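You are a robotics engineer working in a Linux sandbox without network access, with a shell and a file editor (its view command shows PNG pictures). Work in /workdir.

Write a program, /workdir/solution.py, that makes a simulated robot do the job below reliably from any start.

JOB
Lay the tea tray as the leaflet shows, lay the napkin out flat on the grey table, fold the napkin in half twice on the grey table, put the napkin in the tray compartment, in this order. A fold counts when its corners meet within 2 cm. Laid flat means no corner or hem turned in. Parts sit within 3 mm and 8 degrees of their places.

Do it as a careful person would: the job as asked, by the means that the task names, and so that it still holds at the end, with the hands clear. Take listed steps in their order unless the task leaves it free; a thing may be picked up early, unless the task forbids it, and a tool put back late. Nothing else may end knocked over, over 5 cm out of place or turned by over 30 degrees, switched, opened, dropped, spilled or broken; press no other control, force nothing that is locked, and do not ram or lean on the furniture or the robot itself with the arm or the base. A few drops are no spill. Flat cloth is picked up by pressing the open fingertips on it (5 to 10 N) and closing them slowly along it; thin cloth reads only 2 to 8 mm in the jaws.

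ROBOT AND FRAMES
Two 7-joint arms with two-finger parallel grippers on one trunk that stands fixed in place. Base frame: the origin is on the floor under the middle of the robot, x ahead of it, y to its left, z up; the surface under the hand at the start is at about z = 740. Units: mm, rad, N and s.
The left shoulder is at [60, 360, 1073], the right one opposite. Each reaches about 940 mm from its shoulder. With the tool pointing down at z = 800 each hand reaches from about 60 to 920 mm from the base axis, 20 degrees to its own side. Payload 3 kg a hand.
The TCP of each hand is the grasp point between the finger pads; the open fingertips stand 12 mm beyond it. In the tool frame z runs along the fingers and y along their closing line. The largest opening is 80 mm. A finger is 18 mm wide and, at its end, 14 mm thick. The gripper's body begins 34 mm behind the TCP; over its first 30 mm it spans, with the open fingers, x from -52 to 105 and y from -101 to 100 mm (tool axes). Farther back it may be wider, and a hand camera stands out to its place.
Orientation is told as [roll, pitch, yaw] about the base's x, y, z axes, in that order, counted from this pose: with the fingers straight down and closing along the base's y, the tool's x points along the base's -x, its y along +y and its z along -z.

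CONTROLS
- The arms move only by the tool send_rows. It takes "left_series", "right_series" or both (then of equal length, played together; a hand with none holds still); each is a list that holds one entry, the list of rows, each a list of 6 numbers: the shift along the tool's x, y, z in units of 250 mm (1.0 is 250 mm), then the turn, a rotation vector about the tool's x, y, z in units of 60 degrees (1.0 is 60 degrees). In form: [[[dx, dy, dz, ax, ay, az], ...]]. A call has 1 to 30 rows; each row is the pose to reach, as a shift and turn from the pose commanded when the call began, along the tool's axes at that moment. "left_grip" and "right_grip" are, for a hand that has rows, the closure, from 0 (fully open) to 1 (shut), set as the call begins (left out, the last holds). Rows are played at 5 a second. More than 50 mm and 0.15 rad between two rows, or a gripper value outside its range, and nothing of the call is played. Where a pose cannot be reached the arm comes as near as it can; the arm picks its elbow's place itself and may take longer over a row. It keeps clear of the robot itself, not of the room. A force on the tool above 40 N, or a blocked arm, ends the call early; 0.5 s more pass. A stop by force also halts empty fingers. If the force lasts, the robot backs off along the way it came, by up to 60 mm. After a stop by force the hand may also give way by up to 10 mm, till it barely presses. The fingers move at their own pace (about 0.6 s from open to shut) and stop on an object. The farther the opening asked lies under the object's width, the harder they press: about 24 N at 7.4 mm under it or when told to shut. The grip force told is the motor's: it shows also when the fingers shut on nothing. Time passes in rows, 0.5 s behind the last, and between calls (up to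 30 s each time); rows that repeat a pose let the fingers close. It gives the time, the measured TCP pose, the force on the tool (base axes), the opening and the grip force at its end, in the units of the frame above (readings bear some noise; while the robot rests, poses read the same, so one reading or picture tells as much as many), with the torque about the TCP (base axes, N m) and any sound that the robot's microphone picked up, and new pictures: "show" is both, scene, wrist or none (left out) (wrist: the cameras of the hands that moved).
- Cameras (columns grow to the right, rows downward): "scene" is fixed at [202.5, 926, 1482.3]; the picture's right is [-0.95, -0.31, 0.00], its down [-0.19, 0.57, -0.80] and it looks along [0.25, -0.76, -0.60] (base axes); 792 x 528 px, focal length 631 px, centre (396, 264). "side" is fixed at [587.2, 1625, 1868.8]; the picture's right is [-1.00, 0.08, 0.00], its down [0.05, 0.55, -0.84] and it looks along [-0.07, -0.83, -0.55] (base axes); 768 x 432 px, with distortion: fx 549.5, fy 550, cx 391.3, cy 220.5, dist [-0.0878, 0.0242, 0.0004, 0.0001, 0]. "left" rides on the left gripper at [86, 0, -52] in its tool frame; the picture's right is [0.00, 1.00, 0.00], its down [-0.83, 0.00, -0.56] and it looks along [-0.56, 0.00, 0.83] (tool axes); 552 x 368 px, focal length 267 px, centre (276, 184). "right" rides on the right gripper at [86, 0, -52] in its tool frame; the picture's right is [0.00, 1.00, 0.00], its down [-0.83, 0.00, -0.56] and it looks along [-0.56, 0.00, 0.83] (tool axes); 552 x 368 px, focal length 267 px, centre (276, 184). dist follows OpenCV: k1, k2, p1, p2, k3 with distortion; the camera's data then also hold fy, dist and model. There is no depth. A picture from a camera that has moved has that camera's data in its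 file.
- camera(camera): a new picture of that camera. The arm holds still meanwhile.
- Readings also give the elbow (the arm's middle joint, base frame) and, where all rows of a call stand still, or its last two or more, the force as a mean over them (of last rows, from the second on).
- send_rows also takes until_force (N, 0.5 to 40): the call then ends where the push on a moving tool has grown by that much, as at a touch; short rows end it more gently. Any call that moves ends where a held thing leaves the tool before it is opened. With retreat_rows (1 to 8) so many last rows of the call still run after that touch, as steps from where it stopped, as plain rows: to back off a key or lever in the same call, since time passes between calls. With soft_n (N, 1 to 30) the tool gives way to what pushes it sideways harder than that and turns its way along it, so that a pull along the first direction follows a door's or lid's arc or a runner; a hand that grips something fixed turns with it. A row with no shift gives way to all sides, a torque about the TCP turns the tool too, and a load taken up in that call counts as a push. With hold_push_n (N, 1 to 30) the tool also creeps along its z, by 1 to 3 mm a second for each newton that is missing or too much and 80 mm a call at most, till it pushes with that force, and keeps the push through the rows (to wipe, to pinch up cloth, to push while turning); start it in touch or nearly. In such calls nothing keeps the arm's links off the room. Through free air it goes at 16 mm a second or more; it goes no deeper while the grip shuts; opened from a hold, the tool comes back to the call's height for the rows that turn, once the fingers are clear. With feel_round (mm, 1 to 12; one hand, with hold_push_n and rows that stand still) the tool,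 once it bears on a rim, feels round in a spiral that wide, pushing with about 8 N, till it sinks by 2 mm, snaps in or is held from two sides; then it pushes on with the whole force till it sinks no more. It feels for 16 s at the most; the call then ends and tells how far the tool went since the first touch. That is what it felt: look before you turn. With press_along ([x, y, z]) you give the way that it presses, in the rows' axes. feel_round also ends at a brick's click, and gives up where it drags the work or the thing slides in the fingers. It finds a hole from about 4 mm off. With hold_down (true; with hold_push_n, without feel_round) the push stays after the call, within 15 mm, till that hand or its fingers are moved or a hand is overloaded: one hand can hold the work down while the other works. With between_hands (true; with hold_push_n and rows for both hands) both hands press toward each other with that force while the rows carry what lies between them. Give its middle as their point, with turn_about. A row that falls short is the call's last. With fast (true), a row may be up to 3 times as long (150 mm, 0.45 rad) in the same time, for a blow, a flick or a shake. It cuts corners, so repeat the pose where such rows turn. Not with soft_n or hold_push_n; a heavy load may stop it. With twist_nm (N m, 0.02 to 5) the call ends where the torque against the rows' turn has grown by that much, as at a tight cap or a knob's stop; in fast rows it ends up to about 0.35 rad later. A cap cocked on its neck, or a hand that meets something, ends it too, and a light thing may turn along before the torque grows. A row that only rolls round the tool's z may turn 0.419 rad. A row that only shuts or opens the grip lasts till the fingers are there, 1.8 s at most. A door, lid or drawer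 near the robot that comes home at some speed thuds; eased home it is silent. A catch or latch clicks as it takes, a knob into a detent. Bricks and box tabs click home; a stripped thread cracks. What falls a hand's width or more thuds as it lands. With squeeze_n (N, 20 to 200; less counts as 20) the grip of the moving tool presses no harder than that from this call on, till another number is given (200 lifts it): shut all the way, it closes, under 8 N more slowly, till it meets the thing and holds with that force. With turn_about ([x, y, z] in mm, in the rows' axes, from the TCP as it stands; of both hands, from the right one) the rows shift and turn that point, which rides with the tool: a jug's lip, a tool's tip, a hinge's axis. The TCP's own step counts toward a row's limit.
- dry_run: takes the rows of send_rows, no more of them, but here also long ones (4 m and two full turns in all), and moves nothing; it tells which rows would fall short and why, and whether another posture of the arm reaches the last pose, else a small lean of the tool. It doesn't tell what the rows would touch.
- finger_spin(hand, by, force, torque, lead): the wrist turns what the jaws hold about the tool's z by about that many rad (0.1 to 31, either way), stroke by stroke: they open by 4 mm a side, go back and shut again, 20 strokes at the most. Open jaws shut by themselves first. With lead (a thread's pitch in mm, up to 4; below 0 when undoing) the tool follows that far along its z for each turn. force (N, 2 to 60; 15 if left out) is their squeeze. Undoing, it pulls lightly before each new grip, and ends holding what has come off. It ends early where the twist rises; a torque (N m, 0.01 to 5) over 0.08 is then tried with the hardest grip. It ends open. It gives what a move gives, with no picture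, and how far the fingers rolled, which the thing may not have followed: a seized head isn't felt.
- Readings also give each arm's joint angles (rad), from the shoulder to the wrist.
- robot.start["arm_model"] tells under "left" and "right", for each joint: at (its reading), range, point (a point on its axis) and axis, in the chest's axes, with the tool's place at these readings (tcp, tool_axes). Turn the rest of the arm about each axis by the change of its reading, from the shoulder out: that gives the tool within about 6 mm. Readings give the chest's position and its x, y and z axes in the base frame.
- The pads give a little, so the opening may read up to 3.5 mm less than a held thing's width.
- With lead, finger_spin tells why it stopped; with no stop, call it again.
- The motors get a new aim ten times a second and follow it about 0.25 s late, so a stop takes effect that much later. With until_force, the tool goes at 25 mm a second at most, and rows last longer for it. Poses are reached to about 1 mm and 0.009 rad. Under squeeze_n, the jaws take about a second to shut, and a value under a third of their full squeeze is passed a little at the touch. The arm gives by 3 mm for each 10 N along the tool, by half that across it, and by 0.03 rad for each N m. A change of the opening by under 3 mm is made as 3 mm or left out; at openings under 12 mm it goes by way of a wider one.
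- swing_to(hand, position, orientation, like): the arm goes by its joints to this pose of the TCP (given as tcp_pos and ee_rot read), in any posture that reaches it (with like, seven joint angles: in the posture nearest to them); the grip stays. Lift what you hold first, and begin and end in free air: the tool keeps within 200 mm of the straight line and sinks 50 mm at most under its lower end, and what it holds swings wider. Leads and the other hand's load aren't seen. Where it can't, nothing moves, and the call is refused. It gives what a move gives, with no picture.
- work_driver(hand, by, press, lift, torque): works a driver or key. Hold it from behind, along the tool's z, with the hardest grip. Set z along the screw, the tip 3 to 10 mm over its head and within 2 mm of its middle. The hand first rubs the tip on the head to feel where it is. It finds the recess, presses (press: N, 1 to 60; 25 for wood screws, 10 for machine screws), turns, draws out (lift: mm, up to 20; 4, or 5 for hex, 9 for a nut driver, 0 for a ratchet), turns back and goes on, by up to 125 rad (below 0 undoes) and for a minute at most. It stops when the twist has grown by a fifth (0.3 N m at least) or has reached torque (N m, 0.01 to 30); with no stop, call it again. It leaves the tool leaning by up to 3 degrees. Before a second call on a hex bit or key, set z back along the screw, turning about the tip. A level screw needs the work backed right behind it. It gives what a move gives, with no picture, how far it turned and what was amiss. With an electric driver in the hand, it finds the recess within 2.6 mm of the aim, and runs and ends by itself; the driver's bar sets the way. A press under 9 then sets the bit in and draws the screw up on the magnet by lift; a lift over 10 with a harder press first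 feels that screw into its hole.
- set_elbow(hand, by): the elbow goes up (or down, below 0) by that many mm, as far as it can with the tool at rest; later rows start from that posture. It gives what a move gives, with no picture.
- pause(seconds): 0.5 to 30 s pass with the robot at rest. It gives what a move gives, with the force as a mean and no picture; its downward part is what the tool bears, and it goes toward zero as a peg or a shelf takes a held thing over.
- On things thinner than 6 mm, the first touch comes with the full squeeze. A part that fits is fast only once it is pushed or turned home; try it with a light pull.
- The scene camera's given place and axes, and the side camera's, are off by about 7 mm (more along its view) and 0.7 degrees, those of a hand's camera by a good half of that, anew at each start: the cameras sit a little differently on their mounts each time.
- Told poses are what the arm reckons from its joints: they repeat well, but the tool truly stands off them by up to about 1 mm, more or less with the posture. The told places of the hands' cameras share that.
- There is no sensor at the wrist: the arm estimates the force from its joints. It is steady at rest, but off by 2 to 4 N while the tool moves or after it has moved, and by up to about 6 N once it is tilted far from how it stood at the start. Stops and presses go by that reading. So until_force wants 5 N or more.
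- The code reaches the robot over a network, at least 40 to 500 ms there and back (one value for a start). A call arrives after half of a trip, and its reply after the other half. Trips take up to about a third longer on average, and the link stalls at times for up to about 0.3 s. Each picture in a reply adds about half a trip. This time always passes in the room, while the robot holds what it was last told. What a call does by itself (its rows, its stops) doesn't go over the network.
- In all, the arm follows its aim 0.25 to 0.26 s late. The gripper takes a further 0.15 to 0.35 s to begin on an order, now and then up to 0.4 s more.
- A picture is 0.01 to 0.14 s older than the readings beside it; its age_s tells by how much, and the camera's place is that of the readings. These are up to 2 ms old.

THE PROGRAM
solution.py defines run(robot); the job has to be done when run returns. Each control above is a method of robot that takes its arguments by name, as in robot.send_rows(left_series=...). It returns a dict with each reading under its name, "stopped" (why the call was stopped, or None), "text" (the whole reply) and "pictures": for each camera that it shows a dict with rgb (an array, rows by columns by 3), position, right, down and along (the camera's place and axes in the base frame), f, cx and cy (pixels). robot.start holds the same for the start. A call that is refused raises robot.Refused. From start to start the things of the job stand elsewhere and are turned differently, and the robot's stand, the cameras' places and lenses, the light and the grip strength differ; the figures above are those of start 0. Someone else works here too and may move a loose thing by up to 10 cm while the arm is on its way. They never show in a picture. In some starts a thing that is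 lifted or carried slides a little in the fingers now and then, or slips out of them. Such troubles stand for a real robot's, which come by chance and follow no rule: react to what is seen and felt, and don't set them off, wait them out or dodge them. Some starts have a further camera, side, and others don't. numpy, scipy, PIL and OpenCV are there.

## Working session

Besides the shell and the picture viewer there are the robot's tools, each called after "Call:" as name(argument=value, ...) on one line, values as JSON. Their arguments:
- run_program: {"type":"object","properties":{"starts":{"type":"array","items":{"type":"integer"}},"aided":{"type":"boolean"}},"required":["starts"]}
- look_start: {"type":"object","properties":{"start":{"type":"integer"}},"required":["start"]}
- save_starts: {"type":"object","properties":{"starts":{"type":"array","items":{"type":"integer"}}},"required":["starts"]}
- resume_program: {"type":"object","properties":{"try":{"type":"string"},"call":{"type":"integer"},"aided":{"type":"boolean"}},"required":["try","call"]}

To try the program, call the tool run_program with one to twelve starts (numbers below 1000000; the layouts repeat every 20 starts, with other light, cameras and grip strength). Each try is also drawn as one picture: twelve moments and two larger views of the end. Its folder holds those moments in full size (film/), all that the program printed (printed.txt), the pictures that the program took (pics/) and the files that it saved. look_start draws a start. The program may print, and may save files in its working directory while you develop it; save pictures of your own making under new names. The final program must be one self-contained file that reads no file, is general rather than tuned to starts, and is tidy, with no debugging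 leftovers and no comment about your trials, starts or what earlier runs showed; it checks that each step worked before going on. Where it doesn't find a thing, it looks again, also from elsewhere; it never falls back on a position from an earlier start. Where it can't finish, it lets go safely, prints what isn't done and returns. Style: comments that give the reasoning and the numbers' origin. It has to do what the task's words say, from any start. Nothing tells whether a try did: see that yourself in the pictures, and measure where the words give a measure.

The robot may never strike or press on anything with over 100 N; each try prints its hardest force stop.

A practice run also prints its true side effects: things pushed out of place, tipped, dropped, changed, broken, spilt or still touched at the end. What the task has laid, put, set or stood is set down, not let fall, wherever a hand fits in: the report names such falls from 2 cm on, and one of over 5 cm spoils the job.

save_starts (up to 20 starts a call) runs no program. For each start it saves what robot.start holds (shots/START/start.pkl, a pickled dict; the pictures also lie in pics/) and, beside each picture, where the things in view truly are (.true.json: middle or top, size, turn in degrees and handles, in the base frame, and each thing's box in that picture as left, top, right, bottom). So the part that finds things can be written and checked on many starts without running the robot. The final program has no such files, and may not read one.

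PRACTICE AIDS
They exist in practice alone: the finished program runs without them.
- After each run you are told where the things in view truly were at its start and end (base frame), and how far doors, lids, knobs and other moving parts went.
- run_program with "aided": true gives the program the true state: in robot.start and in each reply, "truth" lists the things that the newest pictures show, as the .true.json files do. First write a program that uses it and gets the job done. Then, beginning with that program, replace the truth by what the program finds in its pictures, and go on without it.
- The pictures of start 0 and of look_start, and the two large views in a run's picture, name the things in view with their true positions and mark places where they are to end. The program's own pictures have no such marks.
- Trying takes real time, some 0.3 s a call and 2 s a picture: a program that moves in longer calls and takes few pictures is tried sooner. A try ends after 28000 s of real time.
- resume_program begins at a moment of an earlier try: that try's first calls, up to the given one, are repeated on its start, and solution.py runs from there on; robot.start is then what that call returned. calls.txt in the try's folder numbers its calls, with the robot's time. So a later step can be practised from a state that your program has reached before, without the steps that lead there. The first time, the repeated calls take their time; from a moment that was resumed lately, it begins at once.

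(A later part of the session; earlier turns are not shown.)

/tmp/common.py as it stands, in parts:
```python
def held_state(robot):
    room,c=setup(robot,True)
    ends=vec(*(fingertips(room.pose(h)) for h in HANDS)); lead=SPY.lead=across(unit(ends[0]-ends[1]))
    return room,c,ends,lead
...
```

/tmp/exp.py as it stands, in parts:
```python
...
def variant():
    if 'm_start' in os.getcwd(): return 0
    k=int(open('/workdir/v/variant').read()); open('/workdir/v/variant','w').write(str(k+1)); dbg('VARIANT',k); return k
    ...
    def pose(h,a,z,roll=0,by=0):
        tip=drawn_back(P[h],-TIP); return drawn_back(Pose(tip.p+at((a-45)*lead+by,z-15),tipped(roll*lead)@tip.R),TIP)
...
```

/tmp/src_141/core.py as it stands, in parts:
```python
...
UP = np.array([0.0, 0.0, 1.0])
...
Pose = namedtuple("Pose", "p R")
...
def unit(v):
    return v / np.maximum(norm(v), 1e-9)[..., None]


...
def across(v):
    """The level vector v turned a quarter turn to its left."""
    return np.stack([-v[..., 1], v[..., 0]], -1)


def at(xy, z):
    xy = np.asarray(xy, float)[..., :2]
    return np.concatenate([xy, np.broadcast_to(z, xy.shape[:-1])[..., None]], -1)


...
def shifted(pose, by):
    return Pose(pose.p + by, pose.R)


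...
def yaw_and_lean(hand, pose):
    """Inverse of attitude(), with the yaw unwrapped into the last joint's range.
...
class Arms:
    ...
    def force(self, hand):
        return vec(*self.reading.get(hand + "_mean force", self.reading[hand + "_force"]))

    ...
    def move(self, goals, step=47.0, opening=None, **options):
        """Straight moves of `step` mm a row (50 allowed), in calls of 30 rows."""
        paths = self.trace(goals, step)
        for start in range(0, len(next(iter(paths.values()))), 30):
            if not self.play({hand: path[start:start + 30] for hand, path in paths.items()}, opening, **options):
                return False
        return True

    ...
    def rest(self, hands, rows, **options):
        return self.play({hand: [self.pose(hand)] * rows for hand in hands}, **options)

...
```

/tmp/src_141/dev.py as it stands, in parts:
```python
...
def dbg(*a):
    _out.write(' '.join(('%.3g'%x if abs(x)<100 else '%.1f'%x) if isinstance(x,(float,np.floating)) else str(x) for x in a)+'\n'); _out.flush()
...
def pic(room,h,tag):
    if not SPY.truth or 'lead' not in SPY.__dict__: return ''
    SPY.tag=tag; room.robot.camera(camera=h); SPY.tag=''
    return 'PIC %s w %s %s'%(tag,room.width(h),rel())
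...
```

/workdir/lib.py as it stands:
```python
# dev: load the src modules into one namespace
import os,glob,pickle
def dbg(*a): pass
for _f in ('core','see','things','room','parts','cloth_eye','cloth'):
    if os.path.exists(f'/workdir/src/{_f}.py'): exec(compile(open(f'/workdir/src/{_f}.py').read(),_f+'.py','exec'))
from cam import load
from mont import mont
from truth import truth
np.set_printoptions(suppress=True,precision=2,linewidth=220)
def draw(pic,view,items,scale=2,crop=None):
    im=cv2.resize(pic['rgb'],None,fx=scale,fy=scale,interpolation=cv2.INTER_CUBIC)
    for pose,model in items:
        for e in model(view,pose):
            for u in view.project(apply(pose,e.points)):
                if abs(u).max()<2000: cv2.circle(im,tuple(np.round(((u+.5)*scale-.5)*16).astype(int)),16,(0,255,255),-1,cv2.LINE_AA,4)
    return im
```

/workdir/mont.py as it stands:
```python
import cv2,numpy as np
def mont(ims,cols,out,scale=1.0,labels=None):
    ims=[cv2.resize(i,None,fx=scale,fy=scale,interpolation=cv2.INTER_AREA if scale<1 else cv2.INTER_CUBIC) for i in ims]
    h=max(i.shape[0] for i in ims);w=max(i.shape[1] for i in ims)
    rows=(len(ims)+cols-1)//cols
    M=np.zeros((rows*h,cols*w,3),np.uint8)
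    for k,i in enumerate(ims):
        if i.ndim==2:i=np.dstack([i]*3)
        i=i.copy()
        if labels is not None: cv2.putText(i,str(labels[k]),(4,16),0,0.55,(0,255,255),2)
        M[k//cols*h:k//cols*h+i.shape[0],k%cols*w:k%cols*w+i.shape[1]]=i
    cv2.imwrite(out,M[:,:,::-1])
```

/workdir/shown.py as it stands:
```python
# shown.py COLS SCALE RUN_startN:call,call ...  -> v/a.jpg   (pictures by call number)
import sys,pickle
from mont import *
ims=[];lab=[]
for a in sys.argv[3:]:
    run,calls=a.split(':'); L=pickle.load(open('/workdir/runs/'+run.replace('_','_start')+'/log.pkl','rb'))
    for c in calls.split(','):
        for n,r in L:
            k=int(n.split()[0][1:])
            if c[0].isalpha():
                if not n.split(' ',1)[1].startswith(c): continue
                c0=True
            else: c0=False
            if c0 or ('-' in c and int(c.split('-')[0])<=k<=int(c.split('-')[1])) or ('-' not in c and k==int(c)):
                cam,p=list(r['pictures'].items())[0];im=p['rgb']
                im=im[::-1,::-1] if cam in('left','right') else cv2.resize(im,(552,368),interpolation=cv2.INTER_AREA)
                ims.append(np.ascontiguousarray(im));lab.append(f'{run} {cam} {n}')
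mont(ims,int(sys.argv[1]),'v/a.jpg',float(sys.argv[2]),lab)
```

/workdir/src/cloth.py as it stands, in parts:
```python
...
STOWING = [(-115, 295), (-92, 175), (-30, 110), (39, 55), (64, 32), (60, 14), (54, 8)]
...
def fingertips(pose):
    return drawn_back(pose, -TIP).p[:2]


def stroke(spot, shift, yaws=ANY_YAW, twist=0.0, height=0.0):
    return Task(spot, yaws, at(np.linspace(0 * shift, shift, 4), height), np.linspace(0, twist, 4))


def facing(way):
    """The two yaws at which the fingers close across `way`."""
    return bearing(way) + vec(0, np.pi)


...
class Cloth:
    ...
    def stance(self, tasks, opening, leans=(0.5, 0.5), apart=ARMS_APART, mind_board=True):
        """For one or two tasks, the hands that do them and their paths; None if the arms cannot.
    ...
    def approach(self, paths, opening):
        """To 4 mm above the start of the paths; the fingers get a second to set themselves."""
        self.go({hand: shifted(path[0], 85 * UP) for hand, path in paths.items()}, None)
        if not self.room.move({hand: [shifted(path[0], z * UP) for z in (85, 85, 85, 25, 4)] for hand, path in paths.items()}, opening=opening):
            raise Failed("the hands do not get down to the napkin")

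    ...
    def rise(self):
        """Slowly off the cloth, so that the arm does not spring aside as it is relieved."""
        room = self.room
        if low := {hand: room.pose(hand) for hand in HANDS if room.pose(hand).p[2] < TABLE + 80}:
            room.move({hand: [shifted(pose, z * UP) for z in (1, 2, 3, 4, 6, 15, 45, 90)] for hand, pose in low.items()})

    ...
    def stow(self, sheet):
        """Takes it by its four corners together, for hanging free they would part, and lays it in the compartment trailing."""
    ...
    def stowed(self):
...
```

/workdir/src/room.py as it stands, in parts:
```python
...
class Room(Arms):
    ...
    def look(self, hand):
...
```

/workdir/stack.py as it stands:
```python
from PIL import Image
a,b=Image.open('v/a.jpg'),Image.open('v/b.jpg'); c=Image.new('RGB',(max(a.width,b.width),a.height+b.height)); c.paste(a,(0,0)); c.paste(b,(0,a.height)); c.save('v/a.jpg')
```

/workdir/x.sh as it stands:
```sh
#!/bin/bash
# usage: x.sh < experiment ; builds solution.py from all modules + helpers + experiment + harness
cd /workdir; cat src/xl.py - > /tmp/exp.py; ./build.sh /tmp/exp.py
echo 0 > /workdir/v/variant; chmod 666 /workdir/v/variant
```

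View /workdir/v/a.jpg

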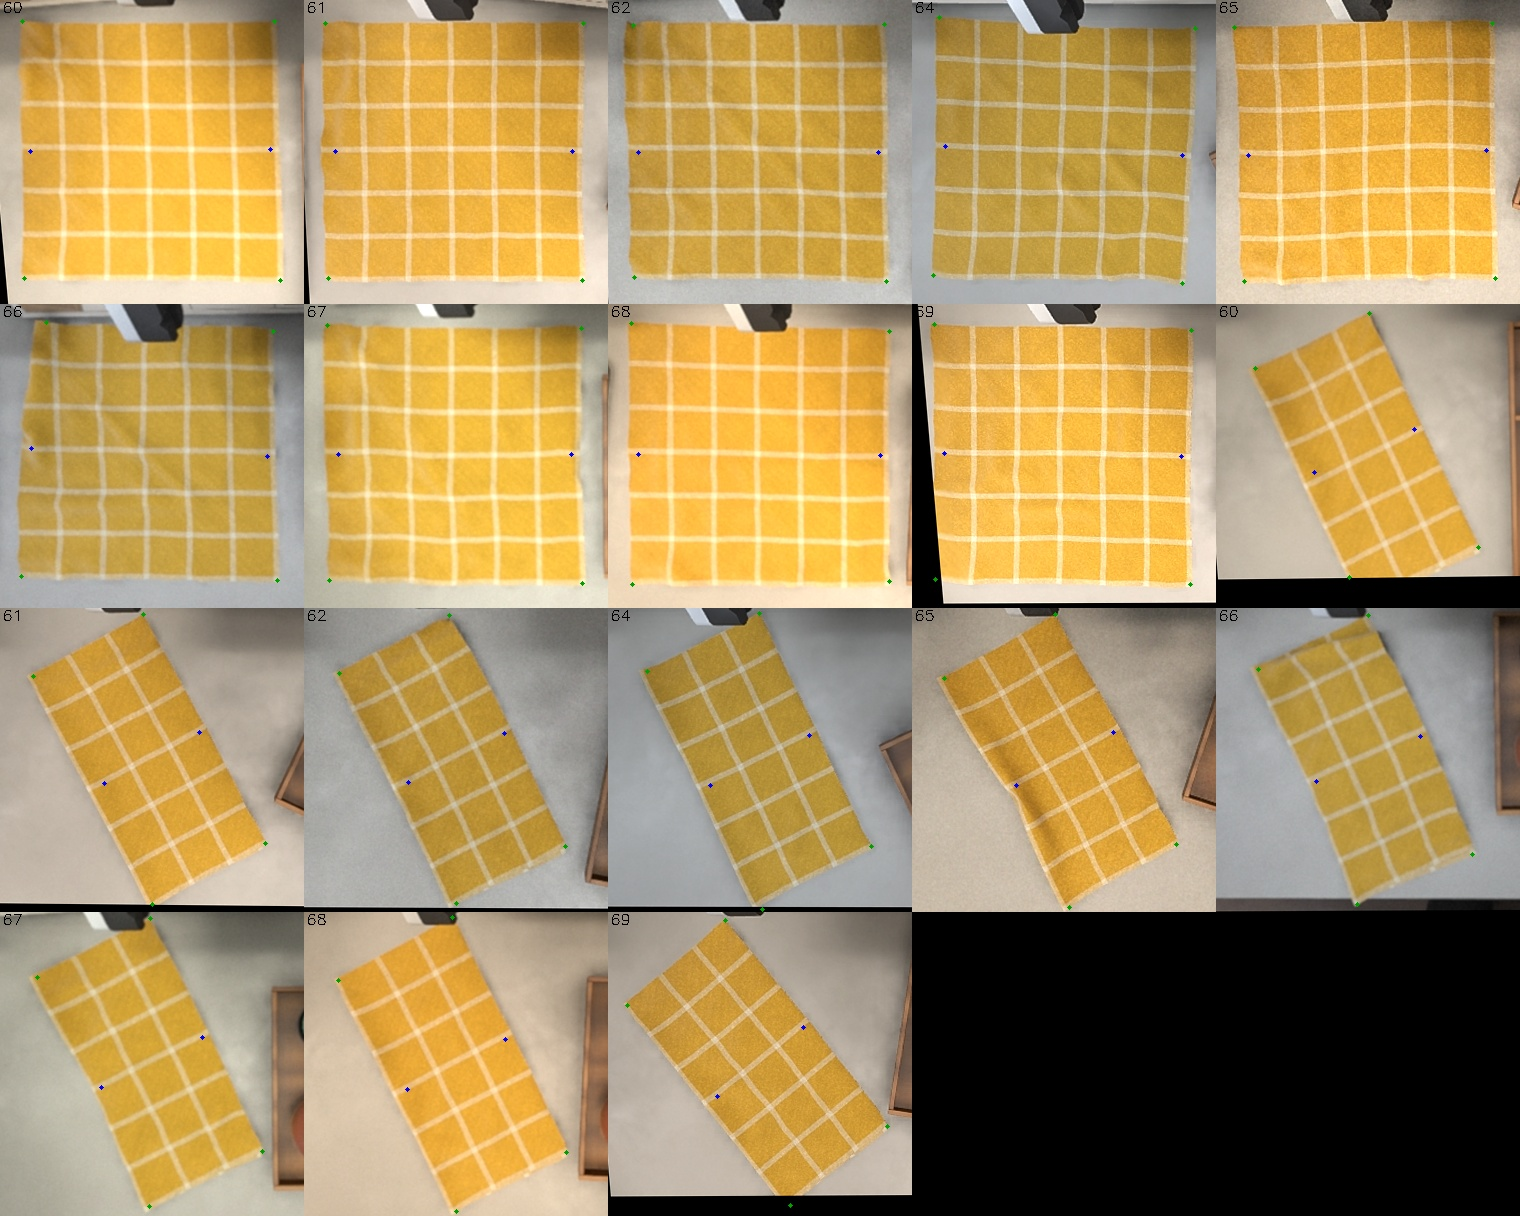

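```bash
cd /workdir; cp -r src /tmp/src_144; cat > /tmp/e10.py <<'E'
def squeeze(room,c,sheet,way,inward,Ds,opening,inset,leans=(0.5,0.5)):
    a=sheet.frame@way; b=(sheet.frame@inward).min()+inset; p=lambda a:a*way+b*inward
    tasks=[stroke(p(a.max()+9+10),-10*way,facing(way)),stroke(p(a.min()-9-10),(10+np.ptp(a)-min(Ds))*way,facing(way))]
    paths=c.stance(tasks,opening,leans)
    if not paths: dbg('PIC nostance'); return
    stop,push=paths; dbg('PIC',stop,push,[np.round(yaw_and_lean(h,paths[h][0])[1],2).tolist() for h in paths],np.ptp(a))
    c.approach(paths,opening)
    room.move({h:shifted(path[0],-3*UP) for h,path in paths.items()},step=1.5); room.rest(paths,3); dbg('PIC f',[room.force(h)[2] for h in paths])
    room.move({h:shifted(room.pose(h),(room.force(h)[2]-4)*0.3*UP) for h in paths})
    def to(s,q): room.move({h:Pose(room.pose(h).p+at(p(v)-fingertips(room.pose(h)),0),paths[h][0].R) for h,v in ((stop,s),(push,q))},step=3)
    for D in Ds:
        to(a.max()+9,a.max()-D-9); dbg(pic(room,push,'push%d'%D),pic(room,stop,'stop')[:0],[room.force(h)[2] for h in paths])
        to(a.max()+12,a.min()-14); dbg(pic(room,push,'off'))
    c.rise()
def run(robot):
    room,c,ends,lead=held_state(robot); v=variant()
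    room.rest(HANDS,3,opening=60); c.rise(); s=c.look()
    e=unit(np.roll(s.frame,-1,0)-s.frame); way=e[(e@lead).argmax()]; inward=-across(way)
    squeeze(room,c,s,way,inward,(155,147,138,125),30,40)
    s=c.look()
    squeeze(room,c,s,inward,way,(158,150,138),30,40)
    s=c.look()
    globals()['BITE']=64; globals()['STOWING']=[(a-16*(z<120),z) for a,z in STOWING]
    c.stow(s); c.rise(); c.stowed()
E
cat /tmp/common.py /tmp/e10.py | ./x.sh; cat mock.py | head -20
```

```text
2208 solution.py
# mock.py RUN_N : smoke test of solution.py with an ideal fake robot that replays the logged pictures
import sys,os,pickle,numpy as np,time
from scipy.spatial.transform import Rotation as Ro
run,n=sys.argv[1].split('_'); L=pickle.load(open(f'/workdir/runs/{run}_start{n}/log.pkl','rb'))
skip=int(sys.argv[2]) if len(sys.argv)>2 else 0
L=[l for l in L if int(l[0].split()[0][1:])>=skip]
os.makedirs('/tmp/m_start'+n,exist_ok=True); os.chdir('/tmp/m_start'+n)
D=np.diag([-1.,1,-1])
class R:
    class Refused(Exception): pass
    def __init__(s):
        s.st=dict(L[0][1]['state']); s.st={k:v for k,v in s.st.items() if 'reach' not in k}; s.st['stopped']=None; s.start=dict(s.st,truth=L[0][1]['truth']); s.i={}; s.n=0
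    def out(s):
        s.n+=1
        if s.n>1500: raise SystemExit('too many calls')
        return dict(s.st,text='')
    def camera(s,camera):
        P=[r for _,r in L if camera in r['pictures']] or [L[0][1]]; k=s.i[camera]=s.i.get(camera,-1)+1; r=P[min(k,len(P)-1)]
        return dict(pictures={camera:list(r['pictures'].values())[0]},truth=r['truth'],stopped=None)
    def swing_to(s,hand,position,orientation,like=None):
```

Call:
resume_program(try="129_start4", call=188, aided=true)

```text
start 4: the program ran to its end; ended at 558 s after 109 calls; force stops 2, the hardest at 40 N; side effects: none; picture: runs/146_start4/film.png
truly, at the start (base frame, mm): tea tray middle [487.0, -267.0, 752.0], turned -155.0 degrees; clay teapot middle [574.0, 445.0, 779.0], turned -70.0 degrees; tea infuser middle [434.0, 510.0, 773.0], turned -89.0 degrees; teapot lid middle [435.0, 426.0, 763.0], turned -89.0 degrees; cup saucer middle [319.0, 388.0, 756.0], turned 29.0 degrees; tea cup middle [351.0, 514.0, 769.0], turned -89.0 degrees; napkin middle [508.0, 66.0, 761.0], its own corners [[414.0, 42.0, 741.0], [453.0, 141.0, 741.0], [524.0, 125.0, 743.0], [541.0, -47.0, 741.0]], 28% lying open; grey table top [585.0, 58.0, 740.0], turned 90.0 degrees; tray compartment top [464.0, -217.0, 748.0], turned -155.0 degrees; leaflet middle [809.0, 93.0, 873.0], turned -90.0 degrees
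truly, at the end (base frame, mm): tea tray middle [487.0, -267.0, 752.0], turned -155.0 degrees; clay teapot middle [574.0, 445.0, 779.0], turned -70.0 degrees; tea infuser middle [434.0, 510.0, 773.0], turned -89.0 degrees; teapot lid middle [435.0, 426.0, 763.0], turned -89.0 degrees; cup saucer middle [319.0, 388.0, 756.0], turned 29.0 degrees; tea cup middle [351.0, 514.0, 769.0], turned -89.0 degrees; napkin middle [456.0, -221.0, 753.0], its own corners [[552.0, -256.0, 758.0], [552.0, -255.0, 759.0], [556.0, -254.0, 759.0], [550.0, -264.0, 756.0]], 26% lying open; grey table top [585.0, 58.0, 740.0], turned 90.0 degrees; tray compartment top [464.0, -217.0, 748.0], turned -155.0 degrees; white parts board middle [449.0, 469.0, 744.0], turned -89.0 degrees
```

```bash
cd /workdir; grep -E "PIC|REL|reach|Trace|Error|stopped" runs/146_start4/out.txt | cut -c1-200; python3 shown.py 4 0.7 146_4:push,stop,shut,hang,top3
```

```text
REL back [7, 2, 2, -12] side [-4, -4, 4, 4] max 21 top 760 open 0.26
PIC left right [[-0.28, 0.02], [0.5, -0.03]] 163.2
PIC f [np.float64(6.62), np.float64(5.26)]
  #22 send_rows   L[420.5,30.4,754.8][0.0,-0.29,-0.07] w30.2 F[-2.0,-0.3,0.3] R[617.2,18.1,755.3][0.0,0.5,-0.07] w30.2 F[-0.6,-2.3,0.6] t407.7 stopped in row 6 (left hand): the force on the tool passe
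PIC push155 w 30.2 REL back [7, 2, 2, -12] side [-4, -4, 4, 4] max 21 top 760 open 0.26  [np.float64(0.3), np.float64(0.6)]
PIC off w 30.2 REL back [7, 2, 2, -12] side [-4, -4, 4, 4] max 21 top 760 open 0.26
PIC push147 w 30.2 REL back [6, 2, 1, -9] side [-5, -4, 4, 4] max 18 top 760 open 0.26  [np.float64(0.8), np.float64(-0.7)]
PIC off w 30.2 REL back [6, 2, 2, -11] side [-4, -4, 4, 4] max 19 top 760 open 0.26
PIC push138 w 30.2 REL back [4, 0, 0, -4] side [-4, -4, 4, 5] max 13 top 759 open 0.25  [np.float64(-0.1), np.float64(0.1)]
PIC off w 30.2 REL back [7, 2, 2, -10] side [-4, -4, 5, 4] max 19 top 760 open 0.26
PIC push125 w 30.2 REL back [3, -1, -2, -1] side [-5, -3, 5, 4] max 10 top 761 open 0.24  [np.float64(0.4), np.float64(-1.3)]
PIC off w 30.2 REL back [6, 2, 2, -11] side [-5, -4, 4, 4] max 19 top 760 open 0.26
REL back [6, 2, 2, -11] side [-5, -4, 4, 4] max 19 top 760 open 0.26
PIC left right [[0.01, 0.13], [-0.01, -0.13]] 163.9
PIC f [np.float64(5.23), np.float64(7.78)]
  #61 send_rows   L[564.1,160.1,753.6][0.0,-0.13,-1.64] w30.2 F[-0.4,-1.1,0.1] R[551.7,-28.4,753.7][-0.0,-0.13,1.51] w29.9 F[-0.7,-0.3,-0.6] t469.2 stopped in row 6 (right hand): the force on the tool
PIC push158 w 29.9 REL back [6, 2, 2, -11] side [-5, -4, 4, 4] max 19 top 760 open 0.26  [np.float64(0.1), np.float64(-0.6)]
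PIC off w 29.9 REL back [6, 2, 2, -11] side [-5, -4, 4, 4] max 19 top 760 open 0.26
PIC push150 w 29.9 REL back [7, 2, 2, -10] side [-3, -3, -2, 7] max 19 top 761 open 0.26  [np.float64(0.6), np.float64(0.0)]
PIC off w 29.9 REL back [7, 2, 2, -10] side [-4, -4, 3, 6] max 20 top 760 open 0.26
PIC push138 w 29.9 REL back [6, 1, 3, -9] side [-4, -3, -1, 8] max 19 top 767 open 0.25  [np.float64(1.0), np.float64(0.8)]
PIC off w 29.9 REL back [6, 1, 2, -9] side [-4, -3, 3, 5] max 18 top 760 open 0.26
REL back [6, 1, 2, -9] side [-4, -3, 3, 5] max 18 top 760 open 0.26
PIC shut w 5.0 HANG [11, 7, 5, 25]
PIC lift w 4.3 HANG [7, 3, 1, 30]
PIC hang w 4.3 HANG [8, 4, 2, 32]
REL back [0, 1, 5, -5] side [-1, -2, -1, 5] max 12 top 768 open 0.26
```

View /workdir/v/a.jpg

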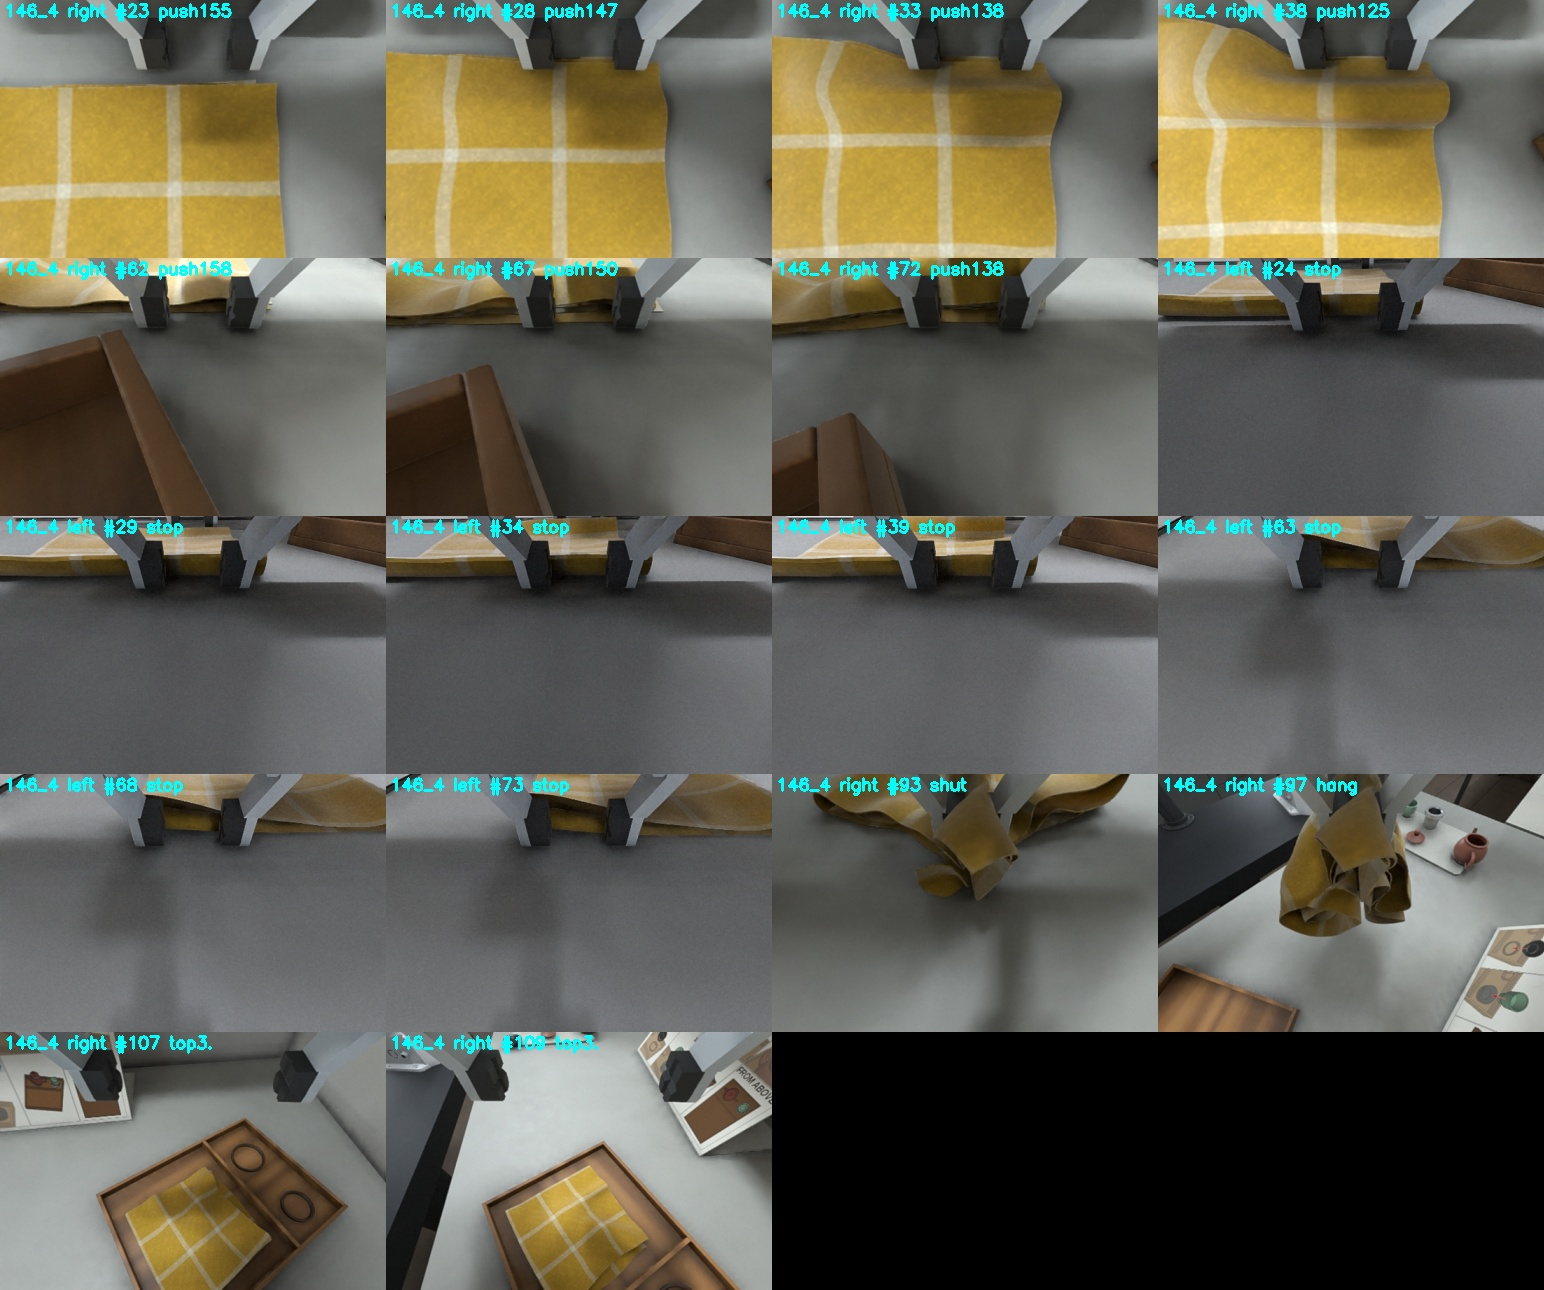

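```bash
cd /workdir
for s in 60 61 62 64 65 66 67 68 69 71; do echo -n "$s: "; awk '/FOLD 1|GIVEUP/{exit} /^DO/{printf "%s ", ($2=="drag"?($3~/pleat/?"pl":($3=="square"?"sq":"d")):$2)} END{print ""}' runs/144_start$s/out.txt; done; python3 tops.py 144 66 "0:36" 0.42 9; cp v/a.jpg v/b.jpg;  python3 tops.py 144 71 "0:36" 0.42 9; python3 stack.py
```

```text
60: teapot teapot infuser infuser lid lid saucer cup cup d d d d d scrape d d d pl tweak d skim scrape d sq tweak sq d 
61: teapot teapot infuser infuser lid lid saucer cup cup d d d pl d d d sq 
62: teapot teapot infuser infuser lid lid saucer cup cup d d d d d scrape pl skim d d d unfurl pl pl pl d d tweak pl skim d d pl 
64: teapot teapot infuser infuser lid lid saucer saucer cup cup d d d d 
65: teapot teapot infuser infuser lid lid saucer cup cup d d d scrape scrape d sq 
66: teapot teapot infuser infuser lid lid saucer saucer cup cup d d d scrape scrape d d skim skim tweak d skim tweak scrape scrape d skim d tweak pl tweak pl tweak unfurl pl pl d skim unfurl sq tweak pl d tweak skim 
67: teapot teapot infuser infuser lid lid saucer saucer cup cup d d d d d scrape d d 
68: teapot teapot infuser infuser lid lid saucer cup cup d d d d d d scrape d d scrape scrape d d d sq 
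69: teapot teapot teapot infuser infuser lid lid saucer saucer cup cup d d d d pl scrape scrape d d sq 
71: teapot teapot infuser infuser lid lid saucer saucer cup cup d d d d d d d d d d d d pl d pl scrape pl d d d pl pl skim d pl d d d unfurl skim d unfurl d pl pl 
```

View /workdir/v/a.jpg

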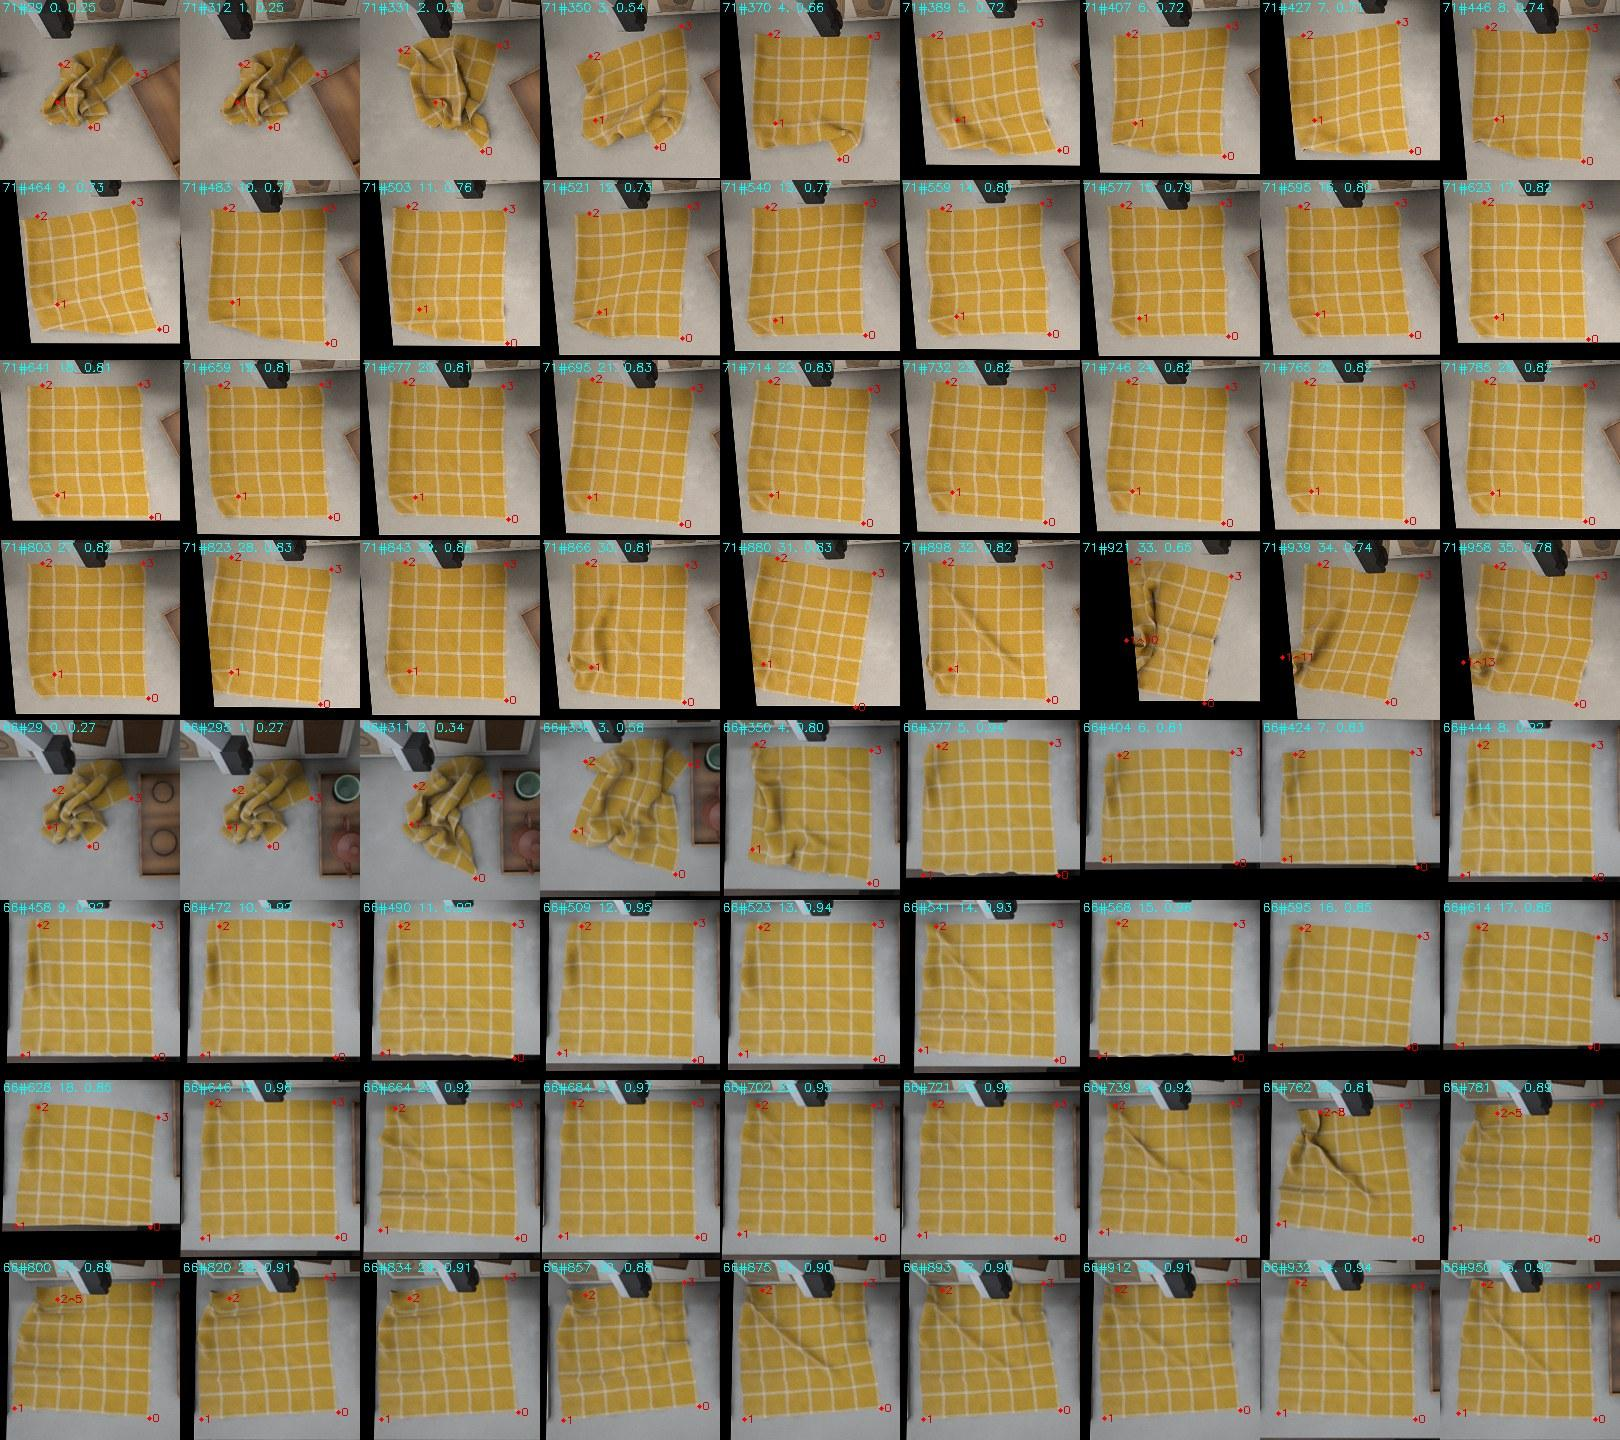

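```bash
cd /workdir; awk '/STAGE laid/{f=1} f&&/^(SEE|DO|STATE|FLAWS)/' runs/144_start71/out.txt | sed -E 's/np.int64//; s/\[\(\[[0-9.]+, -?[0-9.]+\], \[.*//; s/\(\[[0-9-]+, [0-9-]+\], /(/g; s/call [0-9]+ //' | paste - - - - | sed -n '5,26p' | tr -d "',()" | cut -c1-210; echo;  awk '/STAGE laid/{f=1} /FOLD 1/{exit} f&&/^(SEE|DO|STATE|FLAWS)/' runs/144_start66/out.txt | sed -E 's/np.int64//; s/\[\(\[[0-9.]+, -?[0-9.]+\], \[.*//; s/\(\[[0-9-]+, [0-9-]+\], /(/g; s/call [0-9]+ //' | paste - - - - | sed -n '4,18p' | tr -d "',()" | cut -c1-210; grep -h nostance runs/144_start{66,71}/out.txt | awk '{print $2,$3}' | sort | uniq -c | sort -rn | head -12 | tr '\n' ';'
```

```text
SEE 5 spread 0.743 [-0.0 0.9 1.0 0.9]	FLAWS [9 59 509 328 7 59 477 319 2 59 457 312] 276	STATE skew 72.8 astray 65.8 stalled 0	DO drag 1 3 130.5 [left right] 
SEE 6 spread 0.743 [-0.0 0.64 1.0 1.0]	FLAWS [-1 60 429 52 -1 59 432 52 -2 59 444 53] 277	STATE skew 32.3 astray 84.3 stalled 0	DO drag 0 1 139.9 [left right] 
SEE 7 spread 0.736 [0.0 0.0 1.0 1.0]	FLAWS [5 61 518 345 5 60 512 345 0 60 520 91] 280	STATE skew 21.9 astray 79.8 stalled 1	DO drag 0 3 78 [left right] 
SEE 8 spread 0.767 [0.16 0.0 1.0 1.0]	FLAWS [1 64 508 69 0 62 490 69 8 61 549 317] 275	STATE skew 36.9 astray 61.2 stalled 2	DO drag 1 2 71.2 [left right] 
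SEE 9 spread 0.754 [0.01 0.72 1.0 1.0]	FLAWS [0 55 524 78 6 54 501 336 0 54 527 78] 284	STATE skew 52.3 astray 77.1 stalled 0	DO drag 2 3 44.7 [right left] 
SEE 10 spread 0.794 [0.09 0.0 1.0 1.0]	FLAWS [5 49 546 291 -1 49 492 27 2 48 570 292] 244	STATE skew 54.4 astray 85 stalled 1	DO drag 0 1 59.1 [left right] 
SEE 11 spread 0.784 [0.0 0.9 1.0 1.0]	FLAWS [6 56 558 340 0 56 521 85 5 55 552 342] 252	STATE skew 48.5 astray 64.9 stalled 0	DO drag 1 3 89.8 [left right] 
SEE 12 spread 0.757 [0.0 0.62 1.0 1.0]	FLAWS [10 71 500 295 14 71 476 295 -1 71 493 51] 279	STATE skew 11.1 astray 78.8 stalled 1	DO drag 1 2 130.5 [left right] 
SEE 13 spread 0.802 [0.0 -0.0 1.0 1.0]	FLAWS [4 60 534 301 2 59 552 302 4 59 528 302] 251	STATE skew 0.587 astray 52.9 stalled 2	DO drag pleat 1 1 40 [left right] 
SEE 14 spread 0.828 [0.0 0.37 1.0 1.0]	FLAWS [4 50 420 292 -1 49 429 29 2 47 428 295] 283	STATE skew 24.2 astray 67 stalled 3	DO drag 0 3 43.1 [left right] 
SEE 15 spread 0.826 [0.02 0.0 1.0 1.0]	FLAWS [9 56 486 297 8 56 469 299 -3 56 483 39] 191	STATE skew 33.3 astray 60.4 stalled 0	DO drag pleat 1 0.65 34.5 [left right] 
SEE 16 spread 0.825 [0.05 -0.0 1.0 0.93]	FLAWS [2 49 503 300 0 49 475 30 2 48 500 299] 194	STATE skew 50.7 astray 75.5 stalled 1	DO scrape 3 31.8 [right] 
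SEE 17 spread 0.85 [-0.0 0.0 1.0 1.0]	FLAWS [7 55 468 301 0 55 457 42 8 54 444 299] 174	STATE skew 37.7 astray 62.3 stalled 2	DO drag pleat 1 0.35 31 [right left] 
SEE 18 spread 0.842 [-0.0 0.0 1.0 1.0]	FLAWS [6 49 451 291 0 49 448 25 6 48 436 289] 172	STATE skew 47.3 astray 79.5 stalled 0	DO drag 0 3 58.7 [left right] 
SEE 19 spread 0.838 [-0.0 0.0 1.0 1.0]	FLAWS [7 54 495 299 8 54 480 296 0 54 495 38] 170	STATE skew 46.4 astray 68.8 stalled 1	DO drag 1 2 73.3 [left right] 
SEE 20 spread 0.834 [0.0 0.26 1.0 1.0]	FLAWS [7 51 489 312 -1 51 482 48 7 50 495 312] 167	STATE skew 40.9 astray 45.8 stalled 2	DO drag 1 3 39.8 [left right] 
SEE 21 spread 0.868 [0.01 0.67 1.0 1.0]	FLAWS [9 52 488 322 9 51 482 323 -1 51 467 61] 173	STATE skew 13.5 astray 47 stalled 3	DO drag pleat 1 1 36 [left right] 
SEE 22 spread 0.856 [-0.0 0.68 1.0 0.97]	FLAWS [0 47 487 53 4 46 521 318 5 46 506 319] 167	STATE skew 29.2 astray 33.6 stalled 0	DO drag pleat 1 0.65 30 [right left] 
SEE 23 spread 0.847 [-0.0 0.0 1.0 1.0]	FLAWS [4 49 506 310 5 48 500 310 6 48 485 310] 170	STATE skew 40.3 astray 50.8 stalled 1	DO skim 3 21.8 [left] 
SEE 24 spread 0.851 [0.07 0.0 1.0 1.0]	FLAWS [5 50 508 313 6 50 478 313 0 50 456 49] 171	STATE skew 34.5 astray 46 stalled 2	DO drag 1 2 66.9 [left right] 
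SEE 25 spread 0.856 [-0.0 0.0 1.0 1.0]	FLAWS [3 46 493 306 0 45 461 39 0 44 506 309] 167	STATE skew 40.5 astray 47.4 stalled 3	DO drag pleat 0 0.35 25 [right left] 
SEE 26 spread 0.856 [0.11 0.0 1.0 1.0]	FLAWS [0 51 484 42 6 50 489 304 5 49 486 305] 177	STATE skew 33.4 astray 59 stalled 4	DO drag 0 3 47.4 [left right] 

SEE 4 spread 0.841 [-0.0 -0.0 1.0 1.0]	FLAWS [-10 45 567 253 0 44 542 -15 -13 42 558 254] 283	STATE skew 31 astray 35.6 stalled 0	DO scrape 3 38 [right] 
SEE 5 spread 0.982 [0.01 0.0 0.7 1.0]	FLAWS [37 -9 273 172 37 -7 273 13 0 30 543 -8] 87	STATE skew 0.731 astray 62.5 stalled 0	DO scrape 4 43.5 [right] 
SEE 6 spread 0.832 [-0.0 1.0 1.0 1.0]	FLAWS [1 51 285 268 1 50 285 259 1 49 285 253] 225	STATE skew -9.45 astray 102.9 stalled 0	DO drag 2 3 62.3 [right left] 
SEE 7 spread 0.854 [0.03 1.0 0.04 1.0]	FLAWS [0 49 285 257 0 48 285 248 1 48 549 236] 217	STATE skew -5.07 astray 97.4 stalled 1	DO drag 0 1 78.6 [left right] 
SEE 8 spread 0.983 [-0.0 1.0 1.0 1.0]	FLAWS [40 0 292 295 28 0 582 280 28 26 564 279] 99	STATE skew -3.97 astray 51.3 stalled 2	DO skim 3 35.2 [right] 
SEE 9 spread 0.982 [-0.0 1.0 0.78 1.0]	FLAWS [40 0 291 296 29 0 578 279 28 0 584 281] 98	STATE skew -6.95 astray 54.5 stalled 3	DO skim 1 29.8 [left] 
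SEE 10 spread 0.985 [-0.0 1.0 1.0 1.0]	FLAWS [40 0 290 297 27 0 598 284 26 0 592 285] 96	STATE skew -5.25 astray 50.6 stalled 4	DO tweak 3 28.2 [right] 
SEE 11 spread 0.989 [-0.0 1.0 1.0 1.0]	FLAWS [40 0 289 291 26 0 585 290 26 0 573 290] 87	STATE skew -3.91 astray 58.6 stalled 5	DO drag 0 3 22.5 [left right] 
SEE 12 spread 1.01 [-0.0 1.0 1.0 1.0]	FLAWS [26 0 613 279 26 15 592 280 25 0 610 281] 73	STATE skew -9.07 astray 35.8 stalled 6	DO skim 2 23.8 [left] 
SEE 13 spread 1.01 [-0.0 1.0 1.0 1.0]	FLAWS [26 0 610 285 25 0 619 286 25 0 604 287] 63	STATE skew -6.47 astray 36.2 stalled 0	DO tweak 1 21.2 [left] 
SEE 14 spread 0.986 [0.01 1.0 1.0 1.0]	FLAWS [40 0 327 311 22 0 620 294 20 17 590 294] 92	STATE skew 2.2 astray 40.2 stalled 1	DO scrape 3 45.2 [right] 
SEE 15 spread 1.01 [-0.0 1.0 0.67 1.0]	FLAWS [26 0 591 287 24 0 579 288 23 17 549 291] 75	STATE skew -14 astray 64.4 stalled 2	DO scrape 5 29 [right] 
SEE 16 spread 0.884 [-0.0 -0.0 1.0 1.0]	FLAWS [0 46 281 36 2 46 549 20 0 45 282 42] 232	STATE skew -34.1 astray 101.4 stalled 3	DO drag 2 3 64.6 [right left] 
SEE 17 spread 0.887 [-0.0 -0.0 1.0 1.0]	FLAWS [-4 46 283 17 -4 45 282 11 2 44 551 10] 227	STATE skew -21.1 astray 104.1 stalled 4	DO skim 4 35.2 [right] 
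SEE 18 spread 0.887 [-0.0 -0.0 1.0 1.0]	FLAWS [-3 46 283 14 -5 45 282 17 -5 43 283 32] 228	STATE skew -21.7 astray 104.6 stalled 5	DO drag 0 3 55.1 [left right] 
     66 drag (1,;     66 drag (0,;     57 drag (2,;     19 drag ('pleat',;     14 skim 0;      8 skim 1;      6 skim 7;      4 drag (2,);      3 unfurl 0;      3 drag (3,);      2 skim 2;      1 drag (0,);
```

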